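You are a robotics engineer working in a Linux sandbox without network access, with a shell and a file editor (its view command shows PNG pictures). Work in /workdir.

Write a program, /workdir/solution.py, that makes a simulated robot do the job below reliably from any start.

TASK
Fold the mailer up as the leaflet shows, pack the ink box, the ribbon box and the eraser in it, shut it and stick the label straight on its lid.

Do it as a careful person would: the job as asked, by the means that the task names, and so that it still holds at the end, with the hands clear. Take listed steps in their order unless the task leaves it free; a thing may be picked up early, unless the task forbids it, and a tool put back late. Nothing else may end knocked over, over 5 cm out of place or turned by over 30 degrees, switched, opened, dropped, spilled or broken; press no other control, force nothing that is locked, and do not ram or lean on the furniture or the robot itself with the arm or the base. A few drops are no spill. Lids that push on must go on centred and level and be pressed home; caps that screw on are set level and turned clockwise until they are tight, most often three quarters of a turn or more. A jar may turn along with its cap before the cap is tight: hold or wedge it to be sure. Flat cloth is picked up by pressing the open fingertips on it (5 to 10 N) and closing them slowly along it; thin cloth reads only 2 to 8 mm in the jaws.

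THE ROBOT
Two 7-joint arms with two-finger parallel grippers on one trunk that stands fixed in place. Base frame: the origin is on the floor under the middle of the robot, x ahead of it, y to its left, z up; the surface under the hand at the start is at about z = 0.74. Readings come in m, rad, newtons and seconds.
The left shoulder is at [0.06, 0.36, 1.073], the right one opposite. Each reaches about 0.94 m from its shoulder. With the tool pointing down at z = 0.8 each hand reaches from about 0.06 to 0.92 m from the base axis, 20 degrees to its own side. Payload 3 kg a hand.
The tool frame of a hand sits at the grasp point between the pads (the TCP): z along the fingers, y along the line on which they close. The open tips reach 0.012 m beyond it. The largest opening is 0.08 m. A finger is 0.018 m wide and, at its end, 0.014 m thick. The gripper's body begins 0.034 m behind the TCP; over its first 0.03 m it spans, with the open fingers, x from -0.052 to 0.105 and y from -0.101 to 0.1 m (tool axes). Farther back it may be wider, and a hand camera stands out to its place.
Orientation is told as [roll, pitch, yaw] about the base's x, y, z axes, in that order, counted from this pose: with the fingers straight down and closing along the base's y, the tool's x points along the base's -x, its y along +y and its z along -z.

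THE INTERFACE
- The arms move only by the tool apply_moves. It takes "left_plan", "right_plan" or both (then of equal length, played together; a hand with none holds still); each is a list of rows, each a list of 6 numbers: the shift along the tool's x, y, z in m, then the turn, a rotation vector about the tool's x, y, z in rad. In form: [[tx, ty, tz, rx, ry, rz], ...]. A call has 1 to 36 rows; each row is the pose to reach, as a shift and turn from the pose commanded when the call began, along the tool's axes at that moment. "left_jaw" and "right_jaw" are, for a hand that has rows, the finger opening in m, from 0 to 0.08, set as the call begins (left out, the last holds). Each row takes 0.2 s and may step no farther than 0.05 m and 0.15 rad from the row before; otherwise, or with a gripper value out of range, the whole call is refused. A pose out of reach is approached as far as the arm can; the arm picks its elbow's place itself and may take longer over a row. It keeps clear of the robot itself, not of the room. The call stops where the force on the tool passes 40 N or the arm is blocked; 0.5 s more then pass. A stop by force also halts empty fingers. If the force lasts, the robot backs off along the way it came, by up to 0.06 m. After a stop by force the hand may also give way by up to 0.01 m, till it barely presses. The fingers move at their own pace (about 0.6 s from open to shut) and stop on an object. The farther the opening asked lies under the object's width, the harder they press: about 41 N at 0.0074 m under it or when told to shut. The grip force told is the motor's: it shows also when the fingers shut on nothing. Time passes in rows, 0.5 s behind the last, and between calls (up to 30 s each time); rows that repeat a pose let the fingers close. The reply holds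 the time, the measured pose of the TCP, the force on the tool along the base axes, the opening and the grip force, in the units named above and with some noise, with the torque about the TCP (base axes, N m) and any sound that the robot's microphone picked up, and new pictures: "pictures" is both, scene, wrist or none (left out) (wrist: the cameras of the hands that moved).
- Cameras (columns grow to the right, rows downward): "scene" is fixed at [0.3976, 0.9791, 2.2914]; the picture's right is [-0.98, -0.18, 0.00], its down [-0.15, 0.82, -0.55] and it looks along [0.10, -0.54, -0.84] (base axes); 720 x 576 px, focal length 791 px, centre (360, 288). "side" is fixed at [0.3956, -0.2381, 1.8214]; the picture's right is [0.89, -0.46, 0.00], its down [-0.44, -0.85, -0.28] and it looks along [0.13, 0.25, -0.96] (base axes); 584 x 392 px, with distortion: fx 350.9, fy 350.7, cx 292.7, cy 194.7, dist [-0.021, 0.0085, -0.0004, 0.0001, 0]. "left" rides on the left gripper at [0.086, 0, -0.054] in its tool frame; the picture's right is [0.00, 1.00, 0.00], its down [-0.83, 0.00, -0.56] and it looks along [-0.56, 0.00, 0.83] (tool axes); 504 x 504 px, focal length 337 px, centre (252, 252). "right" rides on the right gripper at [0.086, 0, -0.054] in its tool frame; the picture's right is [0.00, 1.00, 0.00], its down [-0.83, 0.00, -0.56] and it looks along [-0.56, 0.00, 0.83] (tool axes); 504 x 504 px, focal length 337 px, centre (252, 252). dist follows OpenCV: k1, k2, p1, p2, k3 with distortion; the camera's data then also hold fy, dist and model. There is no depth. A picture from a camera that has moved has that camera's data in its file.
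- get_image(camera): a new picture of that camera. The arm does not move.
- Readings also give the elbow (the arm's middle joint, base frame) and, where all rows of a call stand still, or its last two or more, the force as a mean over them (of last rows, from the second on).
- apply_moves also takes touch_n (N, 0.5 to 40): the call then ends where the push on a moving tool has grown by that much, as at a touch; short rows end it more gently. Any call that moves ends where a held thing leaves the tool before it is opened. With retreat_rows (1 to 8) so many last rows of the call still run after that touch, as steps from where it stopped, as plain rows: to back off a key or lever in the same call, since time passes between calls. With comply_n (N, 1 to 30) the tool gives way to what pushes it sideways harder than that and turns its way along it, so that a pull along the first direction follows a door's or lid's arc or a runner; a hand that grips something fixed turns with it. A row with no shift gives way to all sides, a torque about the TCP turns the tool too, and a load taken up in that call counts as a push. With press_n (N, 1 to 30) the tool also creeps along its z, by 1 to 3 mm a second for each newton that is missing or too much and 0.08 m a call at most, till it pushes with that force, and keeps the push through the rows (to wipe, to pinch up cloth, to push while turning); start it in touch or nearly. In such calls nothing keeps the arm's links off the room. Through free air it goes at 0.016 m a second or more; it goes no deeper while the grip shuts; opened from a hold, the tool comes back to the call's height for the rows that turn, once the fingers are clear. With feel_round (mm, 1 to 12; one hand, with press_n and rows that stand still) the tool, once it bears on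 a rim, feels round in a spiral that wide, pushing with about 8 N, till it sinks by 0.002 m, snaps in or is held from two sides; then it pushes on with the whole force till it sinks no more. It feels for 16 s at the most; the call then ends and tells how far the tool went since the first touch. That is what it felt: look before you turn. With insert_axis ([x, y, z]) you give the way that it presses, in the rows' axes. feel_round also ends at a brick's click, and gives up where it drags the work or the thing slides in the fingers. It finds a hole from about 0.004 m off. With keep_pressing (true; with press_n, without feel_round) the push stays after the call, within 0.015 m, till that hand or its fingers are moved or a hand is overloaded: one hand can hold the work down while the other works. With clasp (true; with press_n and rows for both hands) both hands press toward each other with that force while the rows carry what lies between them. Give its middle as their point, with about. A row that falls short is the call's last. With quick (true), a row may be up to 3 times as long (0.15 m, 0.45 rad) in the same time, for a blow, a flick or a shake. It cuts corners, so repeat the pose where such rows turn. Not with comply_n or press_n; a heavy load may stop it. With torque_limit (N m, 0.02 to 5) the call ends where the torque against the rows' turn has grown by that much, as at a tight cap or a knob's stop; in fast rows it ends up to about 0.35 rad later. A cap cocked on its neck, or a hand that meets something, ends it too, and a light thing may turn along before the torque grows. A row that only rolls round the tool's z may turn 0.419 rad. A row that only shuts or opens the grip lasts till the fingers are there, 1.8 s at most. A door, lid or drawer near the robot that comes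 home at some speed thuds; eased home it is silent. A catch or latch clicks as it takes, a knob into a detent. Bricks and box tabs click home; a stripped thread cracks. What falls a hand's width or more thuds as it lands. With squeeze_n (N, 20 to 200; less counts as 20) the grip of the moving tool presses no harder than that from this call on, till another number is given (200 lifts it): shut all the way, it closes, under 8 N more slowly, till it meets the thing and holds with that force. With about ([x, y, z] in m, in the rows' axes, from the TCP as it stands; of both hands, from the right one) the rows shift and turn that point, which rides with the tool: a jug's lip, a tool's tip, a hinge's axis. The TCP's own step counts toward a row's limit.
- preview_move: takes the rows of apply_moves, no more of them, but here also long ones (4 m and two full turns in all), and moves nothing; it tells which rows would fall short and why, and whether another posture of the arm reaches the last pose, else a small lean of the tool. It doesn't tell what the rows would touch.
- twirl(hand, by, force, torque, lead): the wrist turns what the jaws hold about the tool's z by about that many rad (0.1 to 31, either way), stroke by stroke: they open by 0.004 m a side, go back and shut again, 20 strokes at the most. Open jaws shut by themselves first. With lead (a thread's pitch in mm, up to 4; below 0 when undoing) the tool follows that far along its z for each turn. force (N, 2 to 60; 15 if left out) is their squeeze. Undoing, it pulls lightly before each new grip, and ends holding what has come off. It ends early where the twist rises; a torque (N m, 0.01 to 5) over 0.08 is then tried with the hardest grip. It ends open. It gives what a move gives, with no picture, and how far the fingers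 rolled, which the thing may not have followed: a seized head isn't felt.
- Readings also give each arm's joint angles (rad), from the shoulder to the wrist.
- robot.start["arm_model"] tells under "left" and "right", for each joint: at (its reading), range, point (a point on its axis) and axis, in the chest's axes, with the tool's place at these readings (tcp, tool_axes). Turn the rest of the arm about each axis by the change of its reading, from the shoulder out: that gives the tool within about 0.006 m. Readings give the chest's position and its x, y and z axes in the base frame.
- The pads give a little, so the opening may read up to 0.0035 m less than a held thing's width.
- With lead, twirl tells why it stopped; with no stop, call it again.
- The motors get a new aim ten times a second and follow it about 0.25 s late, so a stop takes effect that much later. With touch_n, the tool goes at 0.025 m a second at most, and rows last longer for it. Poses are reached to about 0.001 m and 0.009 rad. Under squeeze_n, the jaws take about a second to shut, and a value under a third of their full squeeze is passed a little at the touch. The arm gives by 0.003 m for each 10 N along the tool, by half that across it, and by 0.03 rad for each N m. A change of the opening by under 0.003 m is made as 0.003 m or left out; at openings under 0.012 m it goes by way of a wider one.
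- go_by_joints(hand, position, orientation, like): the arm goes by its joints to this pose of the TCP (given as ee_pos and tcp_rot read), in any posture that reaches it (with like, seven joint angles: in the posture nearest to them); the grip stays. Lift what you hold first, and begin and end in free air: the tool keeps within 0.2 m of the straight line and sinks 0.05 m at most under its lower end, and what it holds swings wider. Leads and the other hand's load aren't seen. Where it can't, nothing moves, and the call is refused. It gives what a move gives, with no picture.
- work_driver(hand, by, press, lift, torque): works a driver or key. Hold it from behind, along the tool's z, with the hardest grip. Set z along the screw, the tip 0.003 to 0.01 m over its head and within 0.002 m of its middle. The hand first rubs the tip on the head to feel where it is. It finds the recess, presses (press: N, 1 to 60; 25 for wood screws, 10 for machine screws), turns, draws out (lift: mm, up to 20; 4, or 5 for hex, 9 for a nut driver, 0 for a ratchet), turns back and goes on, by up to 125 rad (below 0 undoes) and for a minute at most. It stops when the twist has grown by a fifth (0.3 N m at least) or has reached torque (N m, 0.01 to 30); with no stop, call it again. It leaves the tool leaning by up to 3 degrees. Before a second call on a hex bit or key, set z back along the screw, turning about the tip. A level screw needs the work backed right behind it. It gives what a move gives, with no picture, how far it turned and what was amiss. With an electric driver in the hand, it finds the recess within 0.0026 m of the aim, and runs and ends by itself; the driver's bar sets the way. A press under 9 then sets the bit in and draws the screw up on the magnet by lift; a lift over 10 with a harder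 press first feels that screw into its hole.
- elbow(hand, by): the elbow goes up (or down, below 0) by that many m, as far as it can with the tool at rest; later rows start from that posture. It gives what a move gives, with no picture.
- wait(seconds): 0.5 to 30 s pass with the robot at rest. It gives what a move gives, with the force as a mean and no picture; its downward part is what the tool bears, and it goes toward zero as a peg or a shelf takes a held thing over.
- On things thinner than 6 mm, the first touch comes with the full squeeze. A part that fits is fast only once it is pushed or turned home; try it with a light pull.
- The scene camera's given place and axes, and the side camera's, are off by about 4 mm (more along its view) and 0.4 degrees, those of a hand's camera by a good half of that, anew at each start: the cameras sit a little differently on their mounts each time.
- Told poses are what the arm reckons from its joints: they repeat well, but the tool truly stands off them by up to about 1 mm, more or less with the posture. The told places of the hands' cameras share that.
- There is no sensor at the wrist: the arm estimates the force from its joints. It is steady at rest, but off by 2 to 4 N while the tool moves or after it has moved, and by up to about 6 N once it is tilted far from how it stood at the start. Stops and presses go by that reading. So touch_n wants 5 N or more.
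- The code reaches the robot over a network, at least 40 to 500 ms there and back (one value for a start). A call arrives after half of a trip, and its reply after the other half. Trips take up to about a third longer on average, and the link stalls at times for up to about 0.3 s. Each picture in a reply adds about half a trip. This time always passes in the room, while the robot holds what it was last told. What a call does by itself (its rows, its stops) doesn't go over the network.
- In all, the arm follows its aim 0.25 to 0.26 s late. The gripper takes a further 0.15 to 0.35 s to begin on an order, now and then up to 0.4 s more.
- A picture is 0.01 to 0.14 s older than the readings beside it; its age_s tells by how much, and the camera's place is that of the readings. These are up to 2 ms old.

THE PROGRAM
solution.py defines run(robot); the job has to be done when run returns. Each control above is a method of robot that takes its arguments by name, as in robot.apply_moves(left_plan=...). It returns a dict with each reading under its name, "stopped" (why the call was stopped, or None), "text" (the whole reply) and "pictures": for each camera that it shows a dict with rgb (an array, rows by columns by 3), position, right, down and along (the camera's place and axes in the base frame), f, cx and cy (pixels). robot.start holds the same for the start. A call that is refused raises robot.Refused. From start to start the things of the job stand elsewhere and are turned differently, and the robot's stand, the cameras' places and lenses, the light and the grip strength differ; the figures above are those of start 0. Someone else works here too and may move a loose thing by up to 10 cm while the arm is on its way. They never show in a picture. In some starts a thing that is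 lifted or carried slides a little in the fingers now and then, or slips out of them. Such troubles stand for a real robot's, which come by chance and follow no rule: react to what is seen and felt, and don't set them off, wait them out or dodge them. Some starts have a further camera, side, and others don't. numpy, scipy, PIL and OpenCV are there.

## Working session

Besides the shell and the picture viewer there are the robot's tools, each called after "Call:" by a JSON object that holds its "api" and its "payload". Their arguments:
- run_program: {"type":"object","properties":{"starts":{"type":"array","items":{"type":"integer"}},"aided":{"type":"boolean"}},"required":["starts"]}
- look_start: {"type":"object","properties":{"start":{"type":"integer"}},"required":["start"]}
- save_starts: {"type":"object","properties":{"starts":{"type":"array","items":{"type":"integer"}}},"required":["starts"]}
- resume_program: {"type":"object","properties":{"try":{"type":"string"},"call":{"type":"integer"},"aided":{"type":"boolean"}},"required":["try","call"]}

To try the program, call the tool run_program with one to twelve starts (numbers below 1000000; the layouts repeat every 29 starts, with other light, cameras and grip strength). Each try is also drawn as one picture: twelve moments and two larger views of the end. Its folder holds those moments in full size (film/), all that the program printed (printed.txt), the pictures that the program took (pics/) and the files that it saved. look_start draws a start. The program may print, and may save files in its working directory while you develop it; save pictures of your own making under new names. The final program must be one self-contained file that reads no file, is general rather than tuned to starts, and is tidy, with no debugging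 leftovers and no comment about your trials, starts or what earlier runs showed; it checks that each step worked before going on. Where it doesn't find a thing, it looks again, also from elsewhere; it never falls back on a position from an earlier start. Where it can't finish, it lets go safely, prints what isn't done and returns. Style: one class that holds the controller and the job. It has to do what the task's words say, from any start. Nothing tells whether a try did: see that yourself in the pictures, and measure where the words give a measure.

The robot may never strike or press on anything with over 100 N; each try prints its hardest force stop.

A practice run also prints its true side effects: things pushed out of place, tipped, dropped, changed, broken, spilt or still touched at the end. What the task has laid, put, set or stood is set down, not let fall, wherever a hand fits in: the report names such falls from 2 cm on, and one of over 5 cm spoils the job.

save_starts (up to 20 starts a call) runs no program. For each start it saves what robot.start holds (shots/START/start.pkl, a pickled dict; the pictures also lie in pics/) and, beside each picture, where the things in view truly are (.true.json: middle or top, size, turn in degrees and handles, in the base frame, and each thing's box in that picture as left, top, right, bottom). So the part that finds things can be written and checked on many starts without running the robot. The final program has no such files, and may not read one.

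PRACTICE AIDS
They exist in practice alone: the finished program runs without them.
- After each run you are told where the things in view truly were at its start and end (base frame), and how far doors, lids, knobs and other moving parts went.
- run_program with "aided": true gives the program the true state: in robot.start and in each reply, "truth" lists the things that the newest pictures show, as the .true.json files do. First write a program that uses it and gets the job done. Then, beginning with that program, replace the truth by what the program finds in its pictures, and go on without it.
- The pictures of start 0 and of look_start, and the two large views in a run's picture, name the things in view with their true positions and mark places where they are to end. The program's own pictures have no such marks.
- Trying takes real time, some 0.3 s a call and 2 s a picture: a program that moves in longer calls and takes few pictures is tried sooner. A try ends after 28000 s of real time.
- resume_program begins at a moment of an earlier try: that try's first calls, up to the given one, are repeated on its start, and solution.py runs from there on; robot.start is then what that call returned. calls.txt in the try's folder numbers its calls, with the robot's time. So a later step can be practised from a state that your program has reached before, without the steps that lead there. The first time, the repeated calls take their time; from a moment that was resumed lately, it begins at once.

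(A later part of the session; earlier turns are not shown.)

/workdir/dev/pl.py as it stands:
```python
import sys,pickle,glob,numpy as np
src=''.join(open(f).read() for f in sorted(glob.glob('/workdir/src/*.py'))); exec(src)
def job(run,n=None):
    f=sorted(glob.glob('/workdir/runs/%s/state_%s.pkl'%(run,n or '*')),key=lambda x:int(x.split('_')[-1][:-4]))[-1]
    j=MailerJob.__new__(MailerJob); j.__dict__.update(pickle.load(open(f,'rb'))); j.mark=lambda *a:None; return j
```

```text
truly, at the start (base frame, m): mailer middle [0.443, 0.005, 0.741], turned -114.0 degrees; ink box middle [0.408, 0.339, 0.749], turned -128.0 degrees; mailer inside top [0.447, 0.003, 0.743], turned -114.0 degrees; ribbon box middle [0.634, 0.24, 0.748], turned 126.0 degrees; eraser middle [0.56, -0.211, 0.748], turned 24.0 degrees; label middle [0.553, -0.317, 0.799], turned -121.0 degrees; mailer right lid wing middle [0.547, -0.154, 0.741], turned to 0.0 degrees (shut 90.0, open 0.0); label feeder middle [0.585, -0.336, 0.775], turned -121.0 degrees; mailer right back ear middle [0.469, -0.13, 0.741], turned to 0.0 degrees (shut 90.0, open 0.0); mailer lid middle [0.588, -0.06, 0.741], turned to -0.0 degrees (shut 90.0, open 0.0); mailer tuck flap middle [0.656, -0.09, 0.741], turned to -0.0 degrees (shut 90.0, open 0.0); mailer right wall top middle [0.381, -0.136, 0.741], turned to -0.0 degrees (shut 90.0, open 0.0); mailer right outer wall middle [0.394, -0.107, 0.741], turned to -0.0 degrees (shut 90.0, open 0.0); mailer right inner wall middle [0.368, -0.164, 0.741], turned to -0.0 degrees (shut 90.0, open 0.0); mailer back wall middle [0.516, -0.028, 0.741], turned to -0.0 degrees (shut 90.0, open 0.0); mailer left inner wall middle [0.518, 0.174, 0.741], turned to -0.0 degrees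 (shut 90.0, open 0.0)
truly, at the end (base frame, m): mailer middle [0.456, 0.072, 0.741], turned -89.0 degrees; ink box middle [0.462, 0.113, 0.752], turned -179.0 degrees; mailer inside top [0.46, 0.072, 0.743], turned -89.0 degrees; ribbon box middle [0.458, 0.027, 0.751], turned -179.0 degrees; eraser middle [0.466, 0.068, 0.751], turned 1.0 degrees; label middle [0.457, 0.053, 0.798], turned -89.0 degrees; label feeder middle [0.585, -0.336, 0.775], turned -121.0 degrees; mailer left wall top middle [0.454, 0.163, 0.799], turned to 87.8 degrees (shut 90.0, open 0.0); mailer left outer wall middle [0.454, 0.166, 0.77], turned to 89.5 degrees (shut 90.0, open 0.0); mailer left back ear middle [0.483, 0.163, 0.768], turned to 89.4 degrees (shut 90.0, open 0.0); mailer left inner wall middle [0.454, 0.159, 0.771], turned to 91.5 degrees (shut 90.0, open 0.0); mailer left front ear middle [0.425, 0.162, 0.769], turned to 89.4 degrees (shut 90.0, open 0.0); mailer left lid wing middle [0.455, 0.15, 0.776], turned to 103.2 degrees (shut 90.0, open 0.0); mailer right wall top middle [0.458, -0.018, 0.799], turned to 87.0 degrees (shut 90.0, open 0.0)
truly, parts that move: mailer right lid wing turns from 90 (shut) to 0 (open) degrees: 0 at the start, -0.4 to 172 on the way, 92.8 at the end; mailer right back ear turns from 90 (shut) to 0 (open) degrees: 0 at the start, -0.9 to 145.6 on the way, 89.4 at the end; mailer lid turns from 90 (shut) to 0 (open) degrees: -0 at the start, -58 to 91.5 on the way, 91.5 at the end; mailer tuck flap turns from 90 (shut) to 0 (open) degrees: -0 at the start, -2.5 to 113.3 on the way, 88 at the end; mailer right wall top turns from 90 (shut) to 0 (open) degrees: -0 at the start, -1.6 to 90.3 on the way, 87 at the end; mailer right outer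 wall turns from 90 (shut) to 0 (open) degrees: -0 at the start, -0 to 90.5 on the way, 89.5 at the end; mailer right inner wall turns from 90 (shut) to 0 (open) degrees: -0 at the start, -0.1 to 154.6 on the way, 92.3 at the end; mailer back wall turns from 90 (shut) to 0 (open) degrees: -0 at the start, -0 to 91.3 on the way, 91.2 at the end
done

start 45: the program ran to its end; ended at 1105 s after 538 calls; force stops 1, the hardest at 40 N; side effects: none; picture: runs/116_start45/film.png
truly, at the start (base frame, m): mailer middle [0.454, -0.014, 0.741], turned -85.0 degrees; ink box middle [0.584, 0.256, 0.749], turned -146.0 degrees; mailer inside top [0.458, -0.014, 0.743], turned -85.0 degrees; ribbon box middle [0.611, 0.391, 0.748], turned 67.0 degrees; eraser middle [0.57, -0.343, 0.748], turned -16.0 degrees; label middle [0.652, -0.262, 0.799], turned -79.0 degrees; mailer right wall top middle [0.467, -0.168, 0.741], turned to -0.0 degrees (shut 90.0, open 0.0); mailer right outer wall middle [0.464, -0.136, 0.741], turned to -0.0 degrees (shut 90.0, open 0.0); mailer right inner wall middle [0.469, -0.198, 0.741], turned to -0.0 degrees (shut 90.0, open 0.0); mailer right back ear middle [0.542, -0.12, 0.741], turned to 0.0 degrees (shut 90.0, open 0.0); mailer left lid wing middle [0.604, 0.101, 0.741], turned to 0.0 degrees (shut 90.0, open 0.0); mailer right front ear middle [0.385, -0.133, 0.741], turned to -0.0 degrees (shut 90.0, open 0.0); mailer left back ear middle [0.523, 0.104, 0.741], turned to 0.0 degrees (shut 90.0, open 0.0); mailer right lid wing middle [0.621, -0.103, 0.741], turned to 0.0 degrees (shut 90.0, open 0.0); mailer left inner wall middle [0.439, 0.17, 0.741], turned to -0.0 degrees (shut 90.0, open 0.0);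 mailer back wall middle [0.534, -0.008, 0.741], turned to -0.0 degrees (shut 90.0, open 0.0)
truly, at the end (base frame, m): mailer middle [0.48, 0.078, 0.741], turned -84.0 degrees; ink box middle [0.481, 0.118, 0.752], turned -174.0 degrees; mailer inside top [0.484, 0.079, 0.743], turned -84.0 degrees; ribbon box middle [0.485, 0.034, 0.751], turned -175.0 degrees; eraser middle [0.488, 0.073, 0.751], turned 6.0 degrees; label middle [0.483, 0.058, 0.798], turned -85.0 degrees; label feeder middle [0.688, -0.254, 0.775], turned -79.0 degrees; mailer left wall top middle [0.471, 0.168, 0.799], turned to 88.0 degrees (shut 90.0, open 0.0); mailer left outer wall middle [0.471, 0.171, 0.77], turned to 89.5 degrees (shut 90.0, open 0.0); mailer left back ear middle [0.5, 0.171, 0.768], turned to 89.4 degrees (shut 90.0, open 0.0); mailer left inner wall middle [0.472, 0.164, 0.771], turned to 91.3 degrees (shut 90.0, open 0.0); mailer left front ear middle [0.442, 0.165, 0.769], turned to 89.4 degrees (shut 90.0, open 0.0); mailer left lid wing middle [0.474, 0.155, 0.776], turned to 103.2 degrees (shut 90.0, open 0.0); mailer right wall top middle [0.489, -0.012, 0.799], turned to 86.9 degrees (shut 90.0, open 0.0)
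truly, parts that move: mailer right wall top turns from 90 (shut) to 0 (open) degrees: -0 at the start, -0.5 to 90.4 on the way, 86.9 at the end; mailer right outer wall turns from 90 (shut) to 0 (open) degrees: -0 at the start, -0 to 90.5 on the way, 89.5 at the end; mailer right inner wall turns from 90 (shut) to 0 (open) degrees: -0 at the start, -0.1 to 154.4 on the way, 92.4 at the end; mailer right back ear turns from 90 (shut) to 0 (open) degrees: 0 at the start, -1 to 146.3 on the way, 89.4 at the end; mailer left lid wing turns from 90 (shut) to 0 (open) degrees: 0 at the start, 0 to 172 on the way, 103.2 at the end; mailer right front ear turns from 90 (shut) to 0 (open) degrees: -0 at the start, -45.6 to 145 on the way, 89.4 at the end; mailer left back ear turns from 90 (shut) to 0 (open) degrees: 0 at the start, -1.1 to 144.8 on the way, 89.4 at the end; mailer right lid wing turns from 90 (shut) to 0 (open) degrees: 0 at the start, 0 to 172 on the way, 91.8 at the end
done

start 47: the program ran to its end; ended at 1216 s after 582 calls; force stops 1, the hardest at 40 N; side effects: none; picture: runs/116_start47/film.png
truly, at the start (base frame, m): mailer middle [0.45, -0.082, 0.741], turned -54.0 degrees; ink box middle [0.52, 0.305, 0.749], turned -77.0 degrees; mailer inside top [0.454, -0.079, 0.743], turned -54.0 degrees; ribbon box middle [0.592, 0.185, 0.748], turned 103.0 degrees; eraser middle [0.362, -0.421, 0.748], turned -58.0 degrees; label middle [0.535, -0.395, 0.799], turned -76.0 degrees; mailer left back ear middle [0.448, 0.055, 0.741], turned to 0.0 degrees (shut 90.0, open 0.0); mailer left lid wing middle [0.519, 0.094, 0.741], turned to 0.0 degrees (shut 90.0, open 0.0); label feeder middle [0.572, -0.386, 0.775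], turned -76.0 degrees; mailer back wall middle [0.515, -0.035, 0.741], turned to -0.0 degrees (shut 90.0, open 0.0); mailer left outer wall middle [0.379, 0.017, 0.741], turned to -0.0 degrees (shut 90.0, open 0.0); mailer lid middle [0.579, 0.011, 0.741], turned to -0.0 degrees (shut 90.0, open 0.0); mailer left wall top middle [0.36, 0.043, 0.741], turned to -0.0 degrees (shut 90.0, open 0.0); mailer left inner wall middle [0.342, 0.068, 0.741], turned to -0.0 degrees (shut 90.0, open 0.0); mailer tuck flap middle [0.639, 0.055, 0.741], turned to -0.0 degrees (shut 90.0, open 0.0); mailer right inner wall middle [0.558, -0.232, 0.741], turned to -0.0 degrees (shut 90.0, open 0.0)
truly, at the end (base frame, m): mailer middle [0.483, 0.037, 0.741], turned -84.0 degrees; ink box middle [0.484, 0.078, 0.752], turned 6.0 degrees; mailer inside top [0.487, 0.037, 0.743], turned -84.0 degrees; ribbon box middle [0.491, -0.006, 0.751], turned -175.0 degrees; eraser middle [0.492, 0.034, 0.751], turned 6.0 degrees; label middle [0.485, 0.016, 0.798], turned -85.0 degrees; label feeder middle [0.572, -0.386, 0.775], turned -76.0 degrees; mailer left wall top middle [0.474, 0.127, 0.799], turned to 87.9 degrees (shut 90.0, open 0.0); mailer left outer wall middle [0.474, 0.13, 0.77], turned to 89.5 degrees (shut 90.0, open 0.0); mailer left back ear middle [0.503, 0.129, 0.768], turned to 89.4 degrees (shut 90.0, open 0.0); mailer left inner wall middle [0.475, 0.123, 0.771], turned to 91.3 degrees (shut 90.0, open 0.0); mailer left front ear middle [0.445, 0.124, 0.769], turned to 89.4 degrees (shut 90.0, open 0.0); mailer left lid wing middle [0.477, 0.114, 0.776], turned to 103.2 degrees (shut 90.0, open 0.0); mailer right wall top middle [0.492, -0.053, 0.799], turned to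 87.6 degrees (shut 90.0, open 0.0); mailer right outer wall middle [0.492, -0.056, 0.77], turned to 89.5 degrees (shut 90.0, open 0.0); mailer right front ear middle [0.462, -0.056, 0.769], turned to 89.4 degrees (shut 90.0, open 0.0)
truly, parts that move: mailer left back ear turns from 90 (shut) to 0 (open) degrees: 0 at the start, -0.1 to 147 on the way, 89.4 at the end; mailer left lid wing turns from 90 (shut) to 0 (open) degrees: 0 at the start, 0 to 172 on the way, 103.2 at the end; mailer back wall turns from 90 (shut) to 0 (open) degrees: -0 at the start, -0 to 91.3 on the way, 91.2 at the end; mailer left outer wall turns from 90 (shut) to 0 (open) degrees: -0 at the start, -0 to 90.4 on the way, 89.5 at the end; mailer lid turns from 90 (shut) to 0 (open) degrees: -0 at the start, -58.2 to 91.5 on the way, 91.5 at the end; mailer left wall top turns from 90 (shut) to 0 (open) degrees: -0 at the start, -0.6 to 90 on the way, 87.9 at the end; mailer left inner wall turns from 90 (shut) to 0 (open) degrees: -0 at the start, -0 to 154.4 on the way, 91.3 at the end; mailer tuck flap turns from 90 (shut) to 0 (open) degrees: -0 at the start, -2.5 to 113 on the way, 88 at the end
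done
```

```bash
cd /workdir; for s in 34 55; do echo == $s; grep -n "STOP\|out of reach" runs/116_start$s/log.txt | sed -E 's/dev\.//; s/ [LR][bf]e=-?[0-9]+//g; s/hand out of reach, approached as far as the arm can/OOR/; s/the commanded pose is now the measured one//' | cut -c1-290; done; for s in 32 72; do echo == $s; grep -n -B7 -m1 "recover" runs/116_start$s/log.txt | sed -E 's/dev\.//; s/ [LR][bf]e=-?[0-9]+//g'| cut -c1-200; done
```

```text
== 34
276:[275] 569s fold_side.lift_outer R(120.9,-15.8,76.3) F(-1,0,-3) o2.6 q0.5,-0.2,0.9 M(-0,1,3 y-0 t1) front=91 Lo=1 Ri=43 Ro=59 | right OOR: row 16 (row 16: the arm would meet the other arm; short by 0.005 m and 0.017 rad) | the right forearm leant on something, up to 23 N
278:[277] 573s let_go.glide L(-67.3,-50.6,23.2) F(0,-1,0) o22.6 q0.2,1.5,0.1 M(-19,-0,12 y-0 t5) front=87 Lo=2 Ri=64 Ro=33 | left OOR: row 1 (row 1: the arm would meet the other arm; short by 0.012 m and 0.0 rad) | the left forearm leant on something, up to 5 N
280:[279] 576s let_go.glide R(120.2,-15.0,115.7) F(-4,1,-0) o22.6 q0.6,-0.2,0.9 M(-20,1,1 y-0 t0) front=87 Ri=64 Ro=27 STOP stopped in row 4 (left hand): the arm was blocked (arm near the other arm); the commanded pose is now the meas | right OOR: row 4 (row 4: the arm would meet the other
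281:[280] 577s let_go.glide R(121.1,-14.4,129.7) F(-3,1,0) o22.6 q0.6,-0.2,1.0 M(-20,1,1 y-0 t0) back=61 front=87 Lr=1 Ri=64 | right OOR: row 2 (row 2: the arm would meet the other arm; short by 0.016 m and 0.0 rad)
300:[299] 616s fold_side.push_outer R(77.5,-9.4,84.8) F(3,3,6) o62.5 q0.8,0.8,0.2 M(-8,3,1 y1 t0) front=90 Lr=1 Ri=99 Ro=63 Rr=3 STOP stopped in row 3 (right hand): the force on the tool passed its limit at 41 N (the readings are from after the
302:[301] 620s fold_side.push_outer R(75.5,-8.2,85.2) F(6,-1,9) o62.5 q0.8,0.8,0.2 M(-9,3,2 y2 t0) front=90 Lr=1 Ri=102 Ro=62 Rr=5 STOP stopped in row 13 (right hand): the force on the tool passed its limit at 45 N (the readings are from after th
325:[324] 668s fold_side.push_outer R(68.4,-14.7,73.3) F(0,4,-4) o79.9 q0.8,0.9,0.1 M(-2,0,2 y0 t0) front=90 Lr=1 Ri=82 Ro=82 Rr=2 | right OOR: row 16 (row 16: the arm would meet the other arm; short by 0.005 m and 0.0 rad)
== 55
33:[32] 57s park.glide L(-367.9,217.6,21.0) F(0,-2,2) o0.0 q0.1,-0.1,0.4 M(-3,-1,1 y0 t0)  MOVED ribbon box [ 2. 53. -1.] -1 STOP stopped in row 8 (left hand): the held thing left the tool; 
274:[273] 564s fold_side.lift_outer R(117.8,-15.3,78.3) F(-1,-3,-1) o2.6 q0.7,-0.4,1.0 M(-1,2,2 y1 t0) front=89 Lo=1 Ri=40 Ro=63 | right OOR: row 17 (row 17: the arm would meet the other arm; short by 0.005 m and 0.017 rad)
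298:[297] 610s fold_side.push_outer R(74.1,-10.1,81.8) F(-1,-2,-1) o68.6 q0.7,0.8,0.3 M(-5,3,1 y1 t0) front=90 Lr=1 Ri=113 Ro=36 Rr=4 STOP stopped in row 2 (right hand): the force on the tool passed its limit at 41 N (the readings are from after the
303:[302] 620s fold_side.push_outer R(77.5,-10.2,74.0) F(-0,-0,4) o49.5 q0.6,0.7,0.1 M(-5,1,1 y1 t0) front=90 Lr=1 Ri=114 Ro=37 Rr=4 STOP stopped in row 4 (right hand): the force on the tool passed its limit at 47 N (the readings are from after the
305:[304] 622s fold_side.push_outer R(78.3,-9.0,73.0) F(0,1,3) o46.5 q0.6,0.7,0.2 M(-5,2,2 y1 t0) front=90 Ri=114 Ro=37 Rr=4 STOP stopped in row 6 (right hand): the force on the tool passed its limit at 49 N (the readings are from after the
339:[338] 699s latch.palm R(70.7,-20.1,17.3) F(-1,-2,1) o15.8 q0.0,0.2,0.6 M(-18,-1,1 y1 t0) back=86 front=87 lid=11 Ri=99 Ro=89 Rr=74 STOP stopped in row 5 (right hand): the held thing left the tool; 
397:[396] 826s latch.palm L(-88.4,-20.2,17.2) F(3,-1,-2) o15.8 q-0.1,0.3,0.2 M(-0,1,2 y0 t0) front=90 Li=100 Lo=89 Lr=73 Ri=92 Ro=90 Rr=88 STOP stopped in row 5 (left hand): the held thing left the tool; 
407:[406] 843s let_go.glide R(66.5,-51.8,47.8) F(-2,-1,-1) o42.9 q0.2,-0.1,0.4 M(-0,1,2 y0 t0) front=90 Li=90 Lo=90 Lr=90 Ri=92 Ro=90 Rr=88 | right OOR: row 2 (row 2: the arm would meet the other arm; short by 0.004 m and 0.0 rad)
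412:[411] 852s travel.glide R(65.6,-50.4,180.1) F(-0,-1,-1) o79.9 q0.3,-0.0,0.6 M(-0,1,1 y0 t0) back=89 front=90 Li=90 Lo=90 Lr=89 lid=-27 Rr=88 | right OOR: row 2 (row 2: the arm would meet the other arm; short by 0.011 m and 0.0 rad)
429:[428] 887s pack.carry L(-92.2,2.7,83.1) F(-1,-1,-1) o8.6 q-1.0,-0.4,0.4 M(-0,-2,1 y0 t0) back=89 front=90 Li=90 Lo=90 Lr=89 lid=-27 tuck=-1 MOVED ink box [   3. -102.  -25.] -4 STOP stopped in row 6 (left hand): the held thing left the tool; 
477:[476] 985s attempt.pack L(41.1,4.1,19.3) F(-2,-3,-1) o38.6 q0.5,0.4,0.0 M(2,-2,2 y-0 t0) back=89 front=90 Li=90 lid=-28 Ri=92 Ro=90 Rr=88 MOVED ribbon box [  1. -12. -24.] 0 STOP stopped in row 10 (left hand): the force on the tool changed by as much as was asked; the commanded pose no
== 32
421-[420] 859s feel.nudge L(-63.3,51.6,112.7) F(-1,-1,11) o6.2 q0.2,1.2,1.1 M(1,-1,1 y1 t0) back=91 Li=91 Lo=90 Lr=88 Lw=172 lid=-5 Rr=87 tuck=-1
422-[421] 860s feel.nudge L(-63.2,51.4,111.8) F(-3,-1,11) o6.2 q0.2,1.2,1.1 M(1,-1,1 y1 t0) back=91 Li=91 Lo=90 Lr=88 Lw=172 lid=-5 Rr=87 tuck=-1
423-[422] 861s feel.nudge L(-63.3,51.0,110.9) F(-2,-2,11) o5.9 q0.2,1.2,1.1 M(1,-1,1 y1 t0) back=91 Li=91 Lo=90 Lr=88 Lw=172 lid=-5 Rr=87 tuck=-1
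424-[423] 863s feel.nudge L(-63.2,51.2,109.9) F(-2,-3,11) o6.2 q0.2,1.2,1.1 M(1,-1,1 y1 t0) back=91 Li=91 Lo=90 Lr=88 Lw=172 lid=-5 Rr=87 tuck=-1
425-[424] 864s feel.nudge L(-63.1,51.5,108.6) F(-1,-3,11) o6.2 q0.2,1.2,1.1 M(1,-1,1 y1 t0) back=91 Li=91 Lo=90 Lr=88 Lw=172 lid=-5 Rr=87 tuck=-1
426-[425] 866s feel.nudge L(-63.1,51.3,108.4) F(-3,-2,11) o6.2 q0.2,1.2,1.0 M(1,-1,1 y1 t0) back=91 Li=91 Lo=90 Lr=88 Lw=172 lid=-5 Rr=87 tuck=-1
427-[426] 867s feel.nudge L(-63.2,51.1,107.0) F(-2,-2,11) o6.2 q0.2,1.2,1.0 M(1,-1,1 y1 t0) back=91 Li=91 Lo=90 Lr=88 Lw=172 lid=-5 Rr=87 tuck=-1
428:[427] 869s recover.let_go L(-63.3,50.8,107.0) F(-1,-1,3) o26.0 q0.2,1.2,1.1 M(1,-1,1 y1 t0) back=91 Li=91 Lo=90 Lr=88 Lw=139 lid=-14 Rr=87 tuck=-1
== 72
440-[439] 972s feel.nudge L(-62.4,51.2,114.7) F(-2,-4,3) o6.2 q0.2,1.3,1.1 M(0,-1,1 y2 t0) back=91 Li=89 Lo=90 Lr=90 Lw=172 lid=-5 Rr=87 tuck=-1
441-[440] 974s feel.nudge L(-62.7,51.2,112.9) F(-1,-4,6) o6.2 q0.2,1.3,1.1 M(0,-1,1 y2 t0) back=91 Li=89 Lo=90 Lr=90 Lw=172 lid=-5 Rr=87 tuck=-1
442-[441] 975s feel.nudge L(-62.7,51.1,111.0) F(-2,-3,5) o6.2 q0.2,1.3,1.0 M(0,-1,1 y2 t0) back=91 Li=89 Lo=90 Lr=90 Lw=172 lid=-5 Rr=87 tuck=-1
443-[442] 977s feel.nudge L(-62.6,51.2,109.6) F(-3,-4,6) o6.4 q0.2,1.3,1.0 M(0,-1,1 y2 t0) back=91 Li=89 Lo=90 Lr=90 Lw=172 lid=-5 Rr=87 tuck=-1
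444-[443] 979s feel.nudge L(-62.7,51.2,107.0) F(-2,-4,7) o6.4 q0.2,1.3,1.0 M(0,-1,1 y2 t0) back=91 Li=89 Lo=90 Lr=90 Lw=172 lid=-5 Rr=87 tuck=-1
445-[444] 980s feel.nudge L(-62.6,51.3,105.6) F(-2,-4,6) o6.5 q0.2,1.3,1.0 M(0,-1,1 y2 t0) back=91 Li=89 Lo=90 Lr=90 Lw=172 lid=-5 Rr=87 tuck=-1
446-[445] 982s feel.nudge L(-62.5,51.1,104.0) F(-3,-4,7) o6.5 q0.2,1.3,1.0 M(0,-1,1 y2 t0) back=91 Li=89 Lo=90 Lr=90 Lw=172 lid=-6 Rr=87 tuck=-1
447:[446] 984s recover.let_go L(-62.8,50.8,103.9) F(-2,-4,2) o25.7 q0.2,1.3,1.0 M(1,-1,1 y2 t0) back=91 Li=89 Lo=90 Lr=90 Lw=140 lid=-14 Rr=87 tuck=-1
```

```bash
cd /workdir; sed -n 1,75p src/a_head.py; cat dev/t2.py | head -40; cat dev/layouts.py | head -20
```

```text
"""Folds the mailer, packs it, shuts it and labels it.

Lengths are in mm and angles in degrees. A hand's pose is a 4x4 matrix with the tool's axes
and its origin between the fingertips. The mailer's frame has its origin under the middle of
the base panel, y toward the lid and z up.
"""
import re

import cv2
import numpy as np
from scipy.optimize import least_squares
from scipy.spatial.transform import Rotation

TABLE = 740.0
TIP = 12.0
PIXEL = 0.5
HANDS = ('left', 'right')
SIGN = {'left': -1, 'right': 1}
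PARTNER = {'left': 'right', 'right': 'left'}
SHOULDER = {name: np.array([60, -360 * sign, 1073]) for name, sign in SIGN.items()}
WRIST = 219
DOWN = np.diag([1.0, -1.0, -1.0])
CAMERA = np.array([86.0, 0.0, -54.0 - TIP])
CAMERA_AXIS = np.array([-0.56, 0.0, 0.83])

CARD = 3.0
# name: parent, direction away from the hinge, the hinge's place in that direction, outline when flat
MIDDLE_PANELS = {
    'base': (None, None, None, [(93.3, -51.5), (93.3, 51.5)]),
    'front': ('base', (0, -1), 51.5, [(90, -107.5), (90, -51.5)]),
    'back': ('base', (0, 1), 51.5, [(90, 51.5), (90, 108.3)]),
    'lid': ('back', (0, 1), 108.3, [(82, 108.3), (82, 208)]),
    'tuck': ('lid', (0, 1), 208, [(76.5, 208), (76.5, 236), (74.5, 244.5), (70, 250.5), (62, 255.5), (54, 257)]),
}
EAR = [(90, 54), (132.5, 54), (136, 58), (136, 89), (113, 103.5), (90, 105)]
SIDE_PANELS = {
    'front ear': ('front', 90, [(x, -y) for x, y in EAR]),
    'back ear': ('back', 90, EAR),
    'wing': ('lid', 82, [(82, 110), (90, 111.5), (99, 116), (108, 123.5), (120, 138), (128.5, 152), (128.5, 183), (82, 199)]),
    'outer': ('base', 93.3, [(93.3, -52.5), (150.4, -52.5), (150.4, 52.5), (93.3, 52.5)]),
    'ridge': ('outer', 150.4, [(150.4, -48.5), (157.1, -48.5), (157.1, 48.5), (150.4, 48.5)]),
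    'inner': ('ridge', 157.1, [(157.1, -48.3), (210, -45.7), (210, 45.7), (157.1, 48.3)]),
}
PANELS = {name: (parent, out, hinge, np.array(half + [(-x, y) for x, y in half[::-1]]))
          for name, (parent, out, hinge, half) in MIDDLE_PANELS.items()}
PANELS.update({f'{side} {name}': (parent if parent in MIDDLE_PANELS else f'{side} {parent}', (sign, 0), hinge,
                                  np.array(outline) * [sign, 1])
               for side, sign in SIGN.items() for name, (parent, hinge, outline) in SIDE_PANELS.items()})
HINGES = list(PANELS)[1:]
ITEMS = {'ink box': (72, 44, 18), 'ribbon box': (76, 40, 17), 'eraser': (66, 30, 17)}
# item: its place (x, y) in the tray, and the roll and height of the fingertips that lay it there
SLOTS = {'ink box': (-40, 4, 12, 15), 'ribbon box': (42, 4, -12, 15), 'eraser': (2, 8, 0, 21)}
FEEDER = 59
AIR = (560, -300, TABLE + 230)

CELL = 5
GRID = np.stack(np.meshgrid(np.arange(100, 1050, CELL), np.arange(-700, 750, CELL), [TABLE], indexing='ij'), -1)[:, :, 0]
# What the hands sweep while they fold, in the mailer's frame: near the table, and lower than an item.
WORK_ZONE = [(90, -135), (305, -50), (305, 20), (250, 200), (125, 305), (25, 315)]
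LOW_ZONE = [(90, -140), (280, -50), (280, 20), (150, 200), (40, 290)]
BEHIND_LID = [(170, 100), (170, 400)]
HAND_OUTLINE = np.array([(x, y, -44) for x in (-26, 0, 26) for y in np.linspace(-102, 102, 9)]
                        + [(x, y, -55) for x in (-53, 65, 106) for y in (-19, 19)])


def cos(degrees):
    return np.cos(np.radians(degrees))


def sin(degrees):
    return np.sin(np.radians(degrees))


def spin(vector):
    """The turn given by a rotation vector in rad."""
from pl import *
import glob,re
from PIL import Image,ImageDraw
W=Image.new('RGB',(1740,1140)); k=0
for s in range(29):
    rs=[r for r in sorted(glob.glob('/workdir/runs/*_start%d'%s)) if int(r.split('/')[-1][:3]) in(99,104,108,111)]
    if not rs: print(s,'none'); continue
    r=rs[-1].split('/')[-1]
    for f in sorted(glob.glob(f'/workdir/runs/{r}/state_*.pkl'),key=lambda x:int(x.split('_')[-1][:-4])):
        j=job(r,f.split('_')[-1][:-4])
        if j.room is not None: break
    p=j.work_place()
    zone = np.array(WORK_ZONE + [(-x, y) for x, y in WORK_ZONE[::-1]]); z=np.linspace(zone, np.roll(zone, 1, 0), 12).reshape(-1, 2)
    print(s,p,'edge',j.edge,'clear',j.lookup(j.room,j.spread(z,p)).min().round())
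    im=np.dstack([(j.room>0)*200,(j.footing>0)*200,200-150*j.footprint([flat(*p)])]).astype(np.uint8).copy()
    cv2.polylines(im,[j.cells(j.spread(zone,p)).astype(np.int32)],True,(255,0,0))
    i=Image.fromarray(im[::-1,::-1]); ImageDraw.Draw(i).text((3,3),str(s),fill=(255,255,0)); W.paste(i,(290*(k%6),190*(k//6))); k+=1
W.crop((0,0,1740,950)).save('/workdir/tmp/a.png')
import json,glob,numpy as np,pickle
def truth(s):
    T={}
    for f in glob.glob(f'/workdir/shots/{s}/pics/*.true.json'):
        t=json.load(open(f))
        for o in (t if isinstance(t,list) else t.get('things',t)): T[o['name']]=o
    return T
if __name__=='__main__':
    for s in range(29):
        T=truth(s); f=lambda n:('%.2f %5.2f %4d'%(*T[n]['centre'][:2],T[n]['yaw']) if n in T else '      -        ')
        print('%2d'%s,'M',f('mailer'),'|F',f('label feeder'),'|Lf',f('leaflet'),'|i',f('ink box'),'|r',f('ribbon box'),'|e',f('eraser'),[n for n in T if not n.startswith('mailer') and n not in('label feeder','leaflet','ink box','ribbon box','eraser','label')])
    print(truth(16)['leaflet'])
```

```bash
cd /workdir; for s in 34 55; do echo == $s; grep "hold_front\|pinch_front\|lift_outer\|push_outer" runs/116_start$s/log.txt | head -24 | sed -E 's/dev\.//; s/ [LR][bf]e=-?[0-9]+//g; s/hand out of reach, approached as far as the arm can/OOR/; s/the commanded pose is now the measured one//' | cut -c1-150; done; echo; for f in runs/11[3-6]_*/log.txt; do echo $(echo $f | cut -d/ -f2) $(grep -m1 "pinch_front.nudge L" $f | grep -o " q[-0-9.,]*") $(grep "fold_side.lift_outer R" $f | sed -n 3p | grep -o " q[-0-9.,]*") $(grep -m1 "pinch_front.nudge R" $f | grep -o " q[-0-9.,]*") $(grep "fold_side.lift_outer L" $f | sed -n 3p | grep -o " q[-0-9.,]*"); done
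```

```text
== 34
[257] 525s hold_front.pinch_front L(-65.7,-54.8,61.4) F(2,-1,1) o69.6 q0.1,1.0,0.1 M(-0,-0,1 y-0 t0) back=61 front=81
[258] 528s hold_front.pinch_front L(-65.8,-56.0,24.0) F(1,-2,1) o69.6 q0.2,1.5,0.1 M(-0,-0,1 y-0 t0) back=61 front=81
[259] 530s hold_front.pinch_front L(-66.0,-51.7,23.8) F(1,-2,0) o2.6 q0.2,1.5,0.1 M(-0,-0,2 y-0 t0) back=61 front=90
[260] 531s pinch_front.nudge L(-66.1,-51.7,23.6) F(1,-3,25) o2.6 q0.2,1.5,0.1 M(-0,-0,2 y-0 t0) back=61 front=90
[273] 563s fold_side.lift_outer R(160.1,-15.3,22.3) F(-3,1,-1) o40.0 q0.2,0.1,0.5 M(-1,-0,2 y-0 t0) front=90 Ri=81 Ro=1 Rr=1
[274] 565s fold_side.lift_outer R(156.2,-14.5,22.0) F(-5,2,-1) o2.6 q0.2,0.1,0.5 M(-1,-0,2 y-0 t0) front=90 Ri=86 Ro=1 Rr=2
[275] 569s fold_side.lift_outer R(120.9,-15.8,76.3) F(-1,0,-3) o2.6 q0.5,-0.2,0.9 M(-0,1,3 y-0 t1) front=91 Lo=1 Ri=43 Ro=59 | right OOR: row 16 (row 
[292] 599s hold_front.pinch_front L(-66.1,-51.2,62.9) F(1,-1,1) o69.9 q-0.1,1.0,0.1 M(-1,-0,1 y-1 t0) back=61 front=87 Lr=1 Ri=64 Ro=27
[293] 601s hold_front.pinch_front L(-66.2,-51.5,24.5) F(1,-1,1) o69.9 q-0.0,1.5,0.1 M(-1,-0,1 y-1 t0) back=61 front=87 Lr=1 Ri=64 Ro=27
[294] 603s hold_front.pinch_front L(-66.2,-51.4,24.8) F(1,0,2) o2.6 q-0.0,1.5,0.1 M(-1,1,2 y-1 t0) back=61 front=90 Lr=1 Ri=64 Ro=20
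[295] 605s pinch_front.nudge L(-66.2,-51.3,24.3) F(0,-3,26) o2.6 q-0.0,1.6,0.1 M(-1,1,2 y0 t0) back=61 front=90 Lr=1 Ri=64 Ro=18
[296] 608s fold_side.push_outer R(119.6,-14.7,46.2) F(2,0,0) o79.9 q0.8,1.1,0.2 M(-1,1,2 y-1 t0) front=90 Lr=1 Ri=122 Ro=13 Rr=4
[297] 613s fold_side.push_outer R(69.3,-11.9,85.8) F(15,-0,31) o79.5 q0.8,0.8,0.2 M(-6,1,1 y1 t0) front=90 Lr=1 Ri=120 Ro=66 Rr=4
[298] 615s fold_side.push_outer R(73.1,-11.9,83.5) F(15,-3,34) o69.6 q0.8,0.9,0.2 M(-6,2,1 y1 t0) front=90 Lr=1 Ri=114 Ro=66 Rr=8
[299] 616s fold_side.push_outer R(77.5,-9.4,84.8) F(3,3,6) o62.5 q0.8,0.8,0.2 M(-8,3,1 y1 t0) front=90 Lr=1 Ri=99 Ro=63 Rr=3 STOP stopped in row 3 (ri
[300] 617s fold_side.push_outer L(-70.6,-51.3,23.9) F(-18,-0,24) o2.6 q-0.2,1.6,0.1 M(-7,3,1 y1 t0) front=90 Lr=1 Ri=99 Ro=65 Rr=3
[301] 620s fold_side.push_outer R(75.5,-8.2,85.2) F(6,-1,9) o62.5 q0.8,0.8,0.2 M(-9,3,2 y2 t0) front=90 Lr=1 Ri=102 Ro=62 Rr=5 STOP stopped in row 13 
[319] 654s hold_front.pinch_front L(-65.8,-52.2,62.6) F(-1,-0,1) o69.9 q0.1,0.9,0.2 M(-1,-0,1 y0 t0) back=58 front=87 Lr=1 Ri=82 Ro=33 Rr=2
[320] 656s hold_front.pinch_front L(-65.2,-52.3,23.4) F(0,-2,1) o69.9 q0.2,1.4,0.1 M(-1,-0,1 y0 t0) back=58 front=87 Lr=1 Ri=82 Ro=33 Rr=2
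[321] 659s hold_front.pinch_front L(-65.6,-51.2,24.4) F(1,-1,1) o2.6 q0.2,1.3,0.1 M(-2,0,2 y0 t0) back=58 front=90 Lr=1 Ri=82 Ro=33 Rr=2
[322] 660s pinch_front.nudge L(-65.6,-51.3,24.3) F(2,-2,25) o2.6 q0.2,1.4,0.1 M(-2,0,2 y0 t0) back=58 front=90 Lr=1 Ri=82 Ro=33 Rr=2
[323] 664s fold_side.push_outer R(117.9,-15.1,46.0) F(-2,2,-3) o79.5 q0.9,0.9,0.1 M(-2,0,2 y0 t0) front=90 Lr=1 Ri=82 Ro=33 Rr=2
[324] 668s fold_side.push_outer R(68.4,-14.7,73.3) F(0,4,-4) o79.9 q0.8,0.9,0.1 M(-2,0,2 y0 t0) front=90 Lr=1 Ri=82 Ro=82 Rr=2 | right OOR: row 16 (ro
== 55
[256] 520s hold_front.pinch_front L(-65.5,-56.2,62.5) F(-0,-3,-1) o70.0 q-0.1,0.9,0.2 M(-1,0,2 y-0 t0) back=63 front=80
[257] 523s hold_front.pinch_front L(-65.7,-56.8,24.6) F(-3,-3,0) o70.0 q0.1,1.3,0.1 M(-1,0,2 y-0 t0) back=63 front=80
[258] 525s hold_front.pinch_front L(-65.2,-52.4,24.5) F(-1,-4,-0) o2.6 q0.0,1.3,0.1 M(-1,-1,2 y-0 t0) back=62 front=90
[259] 526s pinch_front.nudge L(-65.2,-52.3,24.4) F(-2,-6,23) o2.6 q0.1,1.3,0.1 M(-1,-1,2 y-0 t0) back=62 front=90
[271] 557s fold_side.lift_outer R(160.5,-15.3,21.5) F(-1,-1,-1) o40.3 q0.2,0.1,0.5 M(-2,1,2 y1 t0) front=90 Ri=81 Ro=1 Rr=1
[272] 559s fold_side.lift_outer R(156.7,-15.9,22.0) F(-2,-2,0) o2.6 q0.2,0.1,0.5 M(-2,1,2 y1 t0) front=90 Ri=86 Ro=1 Rr=2
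[273] 564s fold_side.lift_outer R(117.8,-15.3,78.3) F(-1,-3,-1) o2.6 q0.7,-0.4,1.0 M(-1,2,2 y1 t0) front=89 Lo=1 Ri=40 Ro=63 | right OOR: row 17 (row 
[290] 594s hold_front.pinch_front L(-66.1,-49.5,61.4) F(-1,-2,2) o69.6 q0.1,0.8,0.2 M(-0,-1,1 y0 t0) back=62 front=87 Lo=1 Lr=1 Ri=64
[291] 596s hold_front.pinch_front L(-65.6,-50.1,23.4) F(-2,-2,1) o69.6 q0.2,1.2,0.1 M(-0,-1,1 y0 t0) back=62 front=87 Lo=1 Lr=1 Ri=64 Ro=29
[292] 598s hold_front.pinch_front L(-65.6,-51.7,23.2) F(-1,-2,0) o2.6 q0.2,1.2,0.1 M(-0,0,2 y0 t0) back=61 front=89 Lr=1 Ri=64 Ro=24
[293] 600s pinch_front.nudge L(-65.6,-51.4,22.9) F(-1,-5,18) o2.6 q0.2,1.2,0.1 M(-0,0,2 y0 t0) back=61 front=90 Lr=1 Ri=64 Ro=23
[294] 604s fold_side.push_outer R(120.4,-14.6,45.8) F(5,-2,2) o79.9 q0.8,0.8,0.2 M(-0,1,1 y0 t0) front=90 Lr=1 Ri=118 Ro=14 Rr=5
[295] 608s fold_side.push_outer R(69.3,-11.7,85.0) F(15,-4,33) o79.2 q0.7,0.7,0.3 M(-5,1,1 y1 t0) front=90 Lr=1 Ri=122 Ro=66 Rr=4
[296] 609s fold_side.push_outer R(72.2,-11.9,84.5) F(13,-5,35) o68.6 q0.7,0.8,0.3 M(-5,1,1 y1 t0) front=90 Lr=1 Ri=121 Ro=68 Rr=3
[297] 610s fold_side.push_outer R(74.1,-10.1,81.8) F(-1,-2,-1) o68.6 q0.7,0.8,0.3 M(-5,3,1 y1 t0) front=90 Lr=1 Ri=113 Ro=36 Rr=4 STOP stopped in row 
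[298] 612s fold_side.push_outer L(-68.8,-51.7,22.8) F(-7,-3,17) o2.6 q0.2,1.2,0.1 M(-4,1,2 y1 t0) front=90 Lr=1 Ri=113 Ro=38 Rr=4
[299] 615s fold_side.push_outer R(72.0,-11.8,81.4) F(7,-2,27) o60.4 q0.8,0.8,0.2 M(-4,1,1 y1 t0) front=89 Lr=1 Ri=113 Ro=43 Rr=4
[300] 617s fold_side.push_outer R(74.5,-11.7,79.0) F(7,-1,28) o53.5 q0.8,0.8,0.2 M(-4,1,1 y1 t0) front=89 Lr=1 Ri=113 Ro=43 Rr=4
[301] 618s fold_side.push_outer R(76.3,-11.8,77.2) F(7,-1,27) o47.5 q0.8,0.8,0.2 M(-4,1,1 y1 t0) front=89 Lr=1 Ri=114 Ro=44 Rr=4
[302] 620s fold_side.push_outer R(77.5,-10.2,74.0) F(-0,-0,4) o49.5 q0.6,0.7,0.1 M(-5,1,1 y1 t0) front=90 Lr=1 Ri=114 Ro=37 Rr=4 STOP stopped in row 4
[303] 621s fold_side.push_outer L(-68.8,-51.1,22.3) F(-11,-6,18) o2.6 q0.2,1.2,0.1 M(-4,1,1 y1 t0) front=90 Lr=1 Ri=114 Ro=40 Rr=4
[304] 622s fold_side.push_outer R(78.3,-9.0,73.0) F(0,1,3) o46.5 q0.6,0.7,0.2 M(-5,2,2 y1 t0) front=90 Ri=114 Ro=37 Rr=4 STOP stopped in row 6 (right 
[320] 652s hold_front.pinch_front L(-65.8,-47.9,61.9) F(-1,-4,-0) o70.0 q0.0,0.8,0.2 M(0,-1,1 y0 t0) back=62 front=88 Lr=1 Ri=82 Rr=2
[321] 654s hold_front.pinch_front L(-65.5,-48.5,23.6) F(-1,-2,0) o70.0 q0.2,1.2,0.1 M(0,-1,1 y0 t0) back=62 front=88 Lr=1 Ri=82 Ro=33 Rr=2

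113_start28 q0.2,0.5,0.1 q0.1,-0.1,0.9 q0.2,-0.0,0.2 q0.1,-0.2,0.8
113_start30 q0.5,0.9,-0.0 q0.2,-0.1,0.8 q0.2,0.0,0.1 q0.8,-0.3,0.7
113_start31 q0.5,1.2,-0.0 q0.8,-0.4,0.9 q0.2,-0.1,0.1 q1.7,0.5,0.8
113_start33
113_start34
113_start36 q0.3,0.6,-0.0 q0.2,-0.1,0.8 q0.3,0.2,0.0 q0.5,-0.2,0.8
113_start38 q0.2,0.5,0.1 q0.1,-0.1,0.9 q0.1,0.4,0.2 q0.1,-0.2,0.8
113_start43 q0.3,0.7,0.1 q0.3,-0.2,1.0 q0.2,-0.1,0.3 q0.2,-0.3,0.7
113_start51 q0.3,0.3,0.1 q0.2,-0.2,0.8 q0.2,0.1,0.1 q0.5,-0.3,0.8
113_start53 q0.2,1.0,0.0 q0.4,-0.2,0.8 q0.2,0.2,0.0 q0.3,-0.1,0.7
113_start55 q0.1,1.3,0.1 q0.8,-0.6,1.1 q0.2,-0.1,0.3 q0.3,-0.4,0.7
113_start56 q0.3,1.4,0.0 q0.9,-0.6,1.0 q0.2,-0.0,0.1 q1.7,0.5,0.7
114_start36 q0.2,0.2,0.1
115_start29 q0.3,0.1,0.1 q0.0,-0.1,0.9 q0.2,0.1,0.2 q0.1,-0.2,0.8
115_start32
115_start33 q0.3,0.5,-0.0 q0.2,-0.1,0.8 q0.3,0.3,0.0 q0.7,-0.2,0.8
115_start34 q0.1,1.4,0.1 q1.3,-1.2,1.5 q0.2,0.0,0.3 q1.8,0.5,0.8
115_start35
115_start37 q0.3,0.5,0.1 q-0.0,-0.0,0.9 q0.2,-0.0,0.2 q0.4,-0.3,0.8
115_start39 q0.3,0.1,0.1 q0.1,-0.1,1.0 q0.2,-0.0,0.3 q0.2,-0.3,0.8
115_start41 q0.3,0.4,0.1 q0.1,-0.1,1.0 q0.1,0.2,0.2 q0.3,-0.3,0.8
115_start44 q0.3,0.1,0.1 q0.1,-0.2,0.9 q0.2,0.0,0.2 q0.4,-0.3,0.9
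115_start46 q0.2,0.5,0.1 q0.2,-0.1,0.9 q0.2,-0.0,0.2 q0.1,-0.2,0.8
115_start55
115_start72
116_start29 q0.3,0.2,0.1 q0.1,-0.1,0.9 q0.2,0.0,0.2 q0.3,-0.3,0.8
116_start32 q0.3,0.2,0.2 q-0.0,-0.0,1.1 q0.1,0.1,0.4 q0.2,-0.3,0.8
116_start34 q0.2,1.5,0.1 q0.5,-0.2,0.9
116_start35 q0.2,0.6,0.1 q0.5,-0.3,1.1 q0.2,-0.1,0.3 q0.0,-0.3,0.7
116_start36 q0.3,0.5,-0.0 q0.2,-0.1,0.8 q0.3,0.2,0.0 q0.1,-0.1,0.7
116_start39 q0.3,0.2,0.1 q0.1,-0.1,1.0 q0.1,0.2,0.3 q0.1,-0.2,0.8
116_start40 q0.3,0.1,0.1 q0.2,-0.2,0.9 q0.2,0.0,0.2 q0.4,-0.3,0.9
116_start42 q0.3,0.4,0.1 q0.2,-0.2,0.9 q0.1,0.4,0.2 q0.4,-0.3,0.8
116_start45 q0.2,0.5,0.1 q0.2,-0.2,0.9 q0.2,-0.0,0.2 q0.1,-0.2,0.8
116_start47 q0.3,0.1,0.1 q0.2,-0.2,0.9 q0.1,0.4,0.2 q0.1,-0.2,0.8
116_start55 q0.1,1.3,0.1 q0.7,-0.4,1.0 q0.2,-0.1,0.3 q0.3,-0.4,0.7
116_start72 q0.3,0.7,0.0 q0.4,-0.3,1.0 q0.2,-0.1,0.3 q0.3,-0.3,0.7
```

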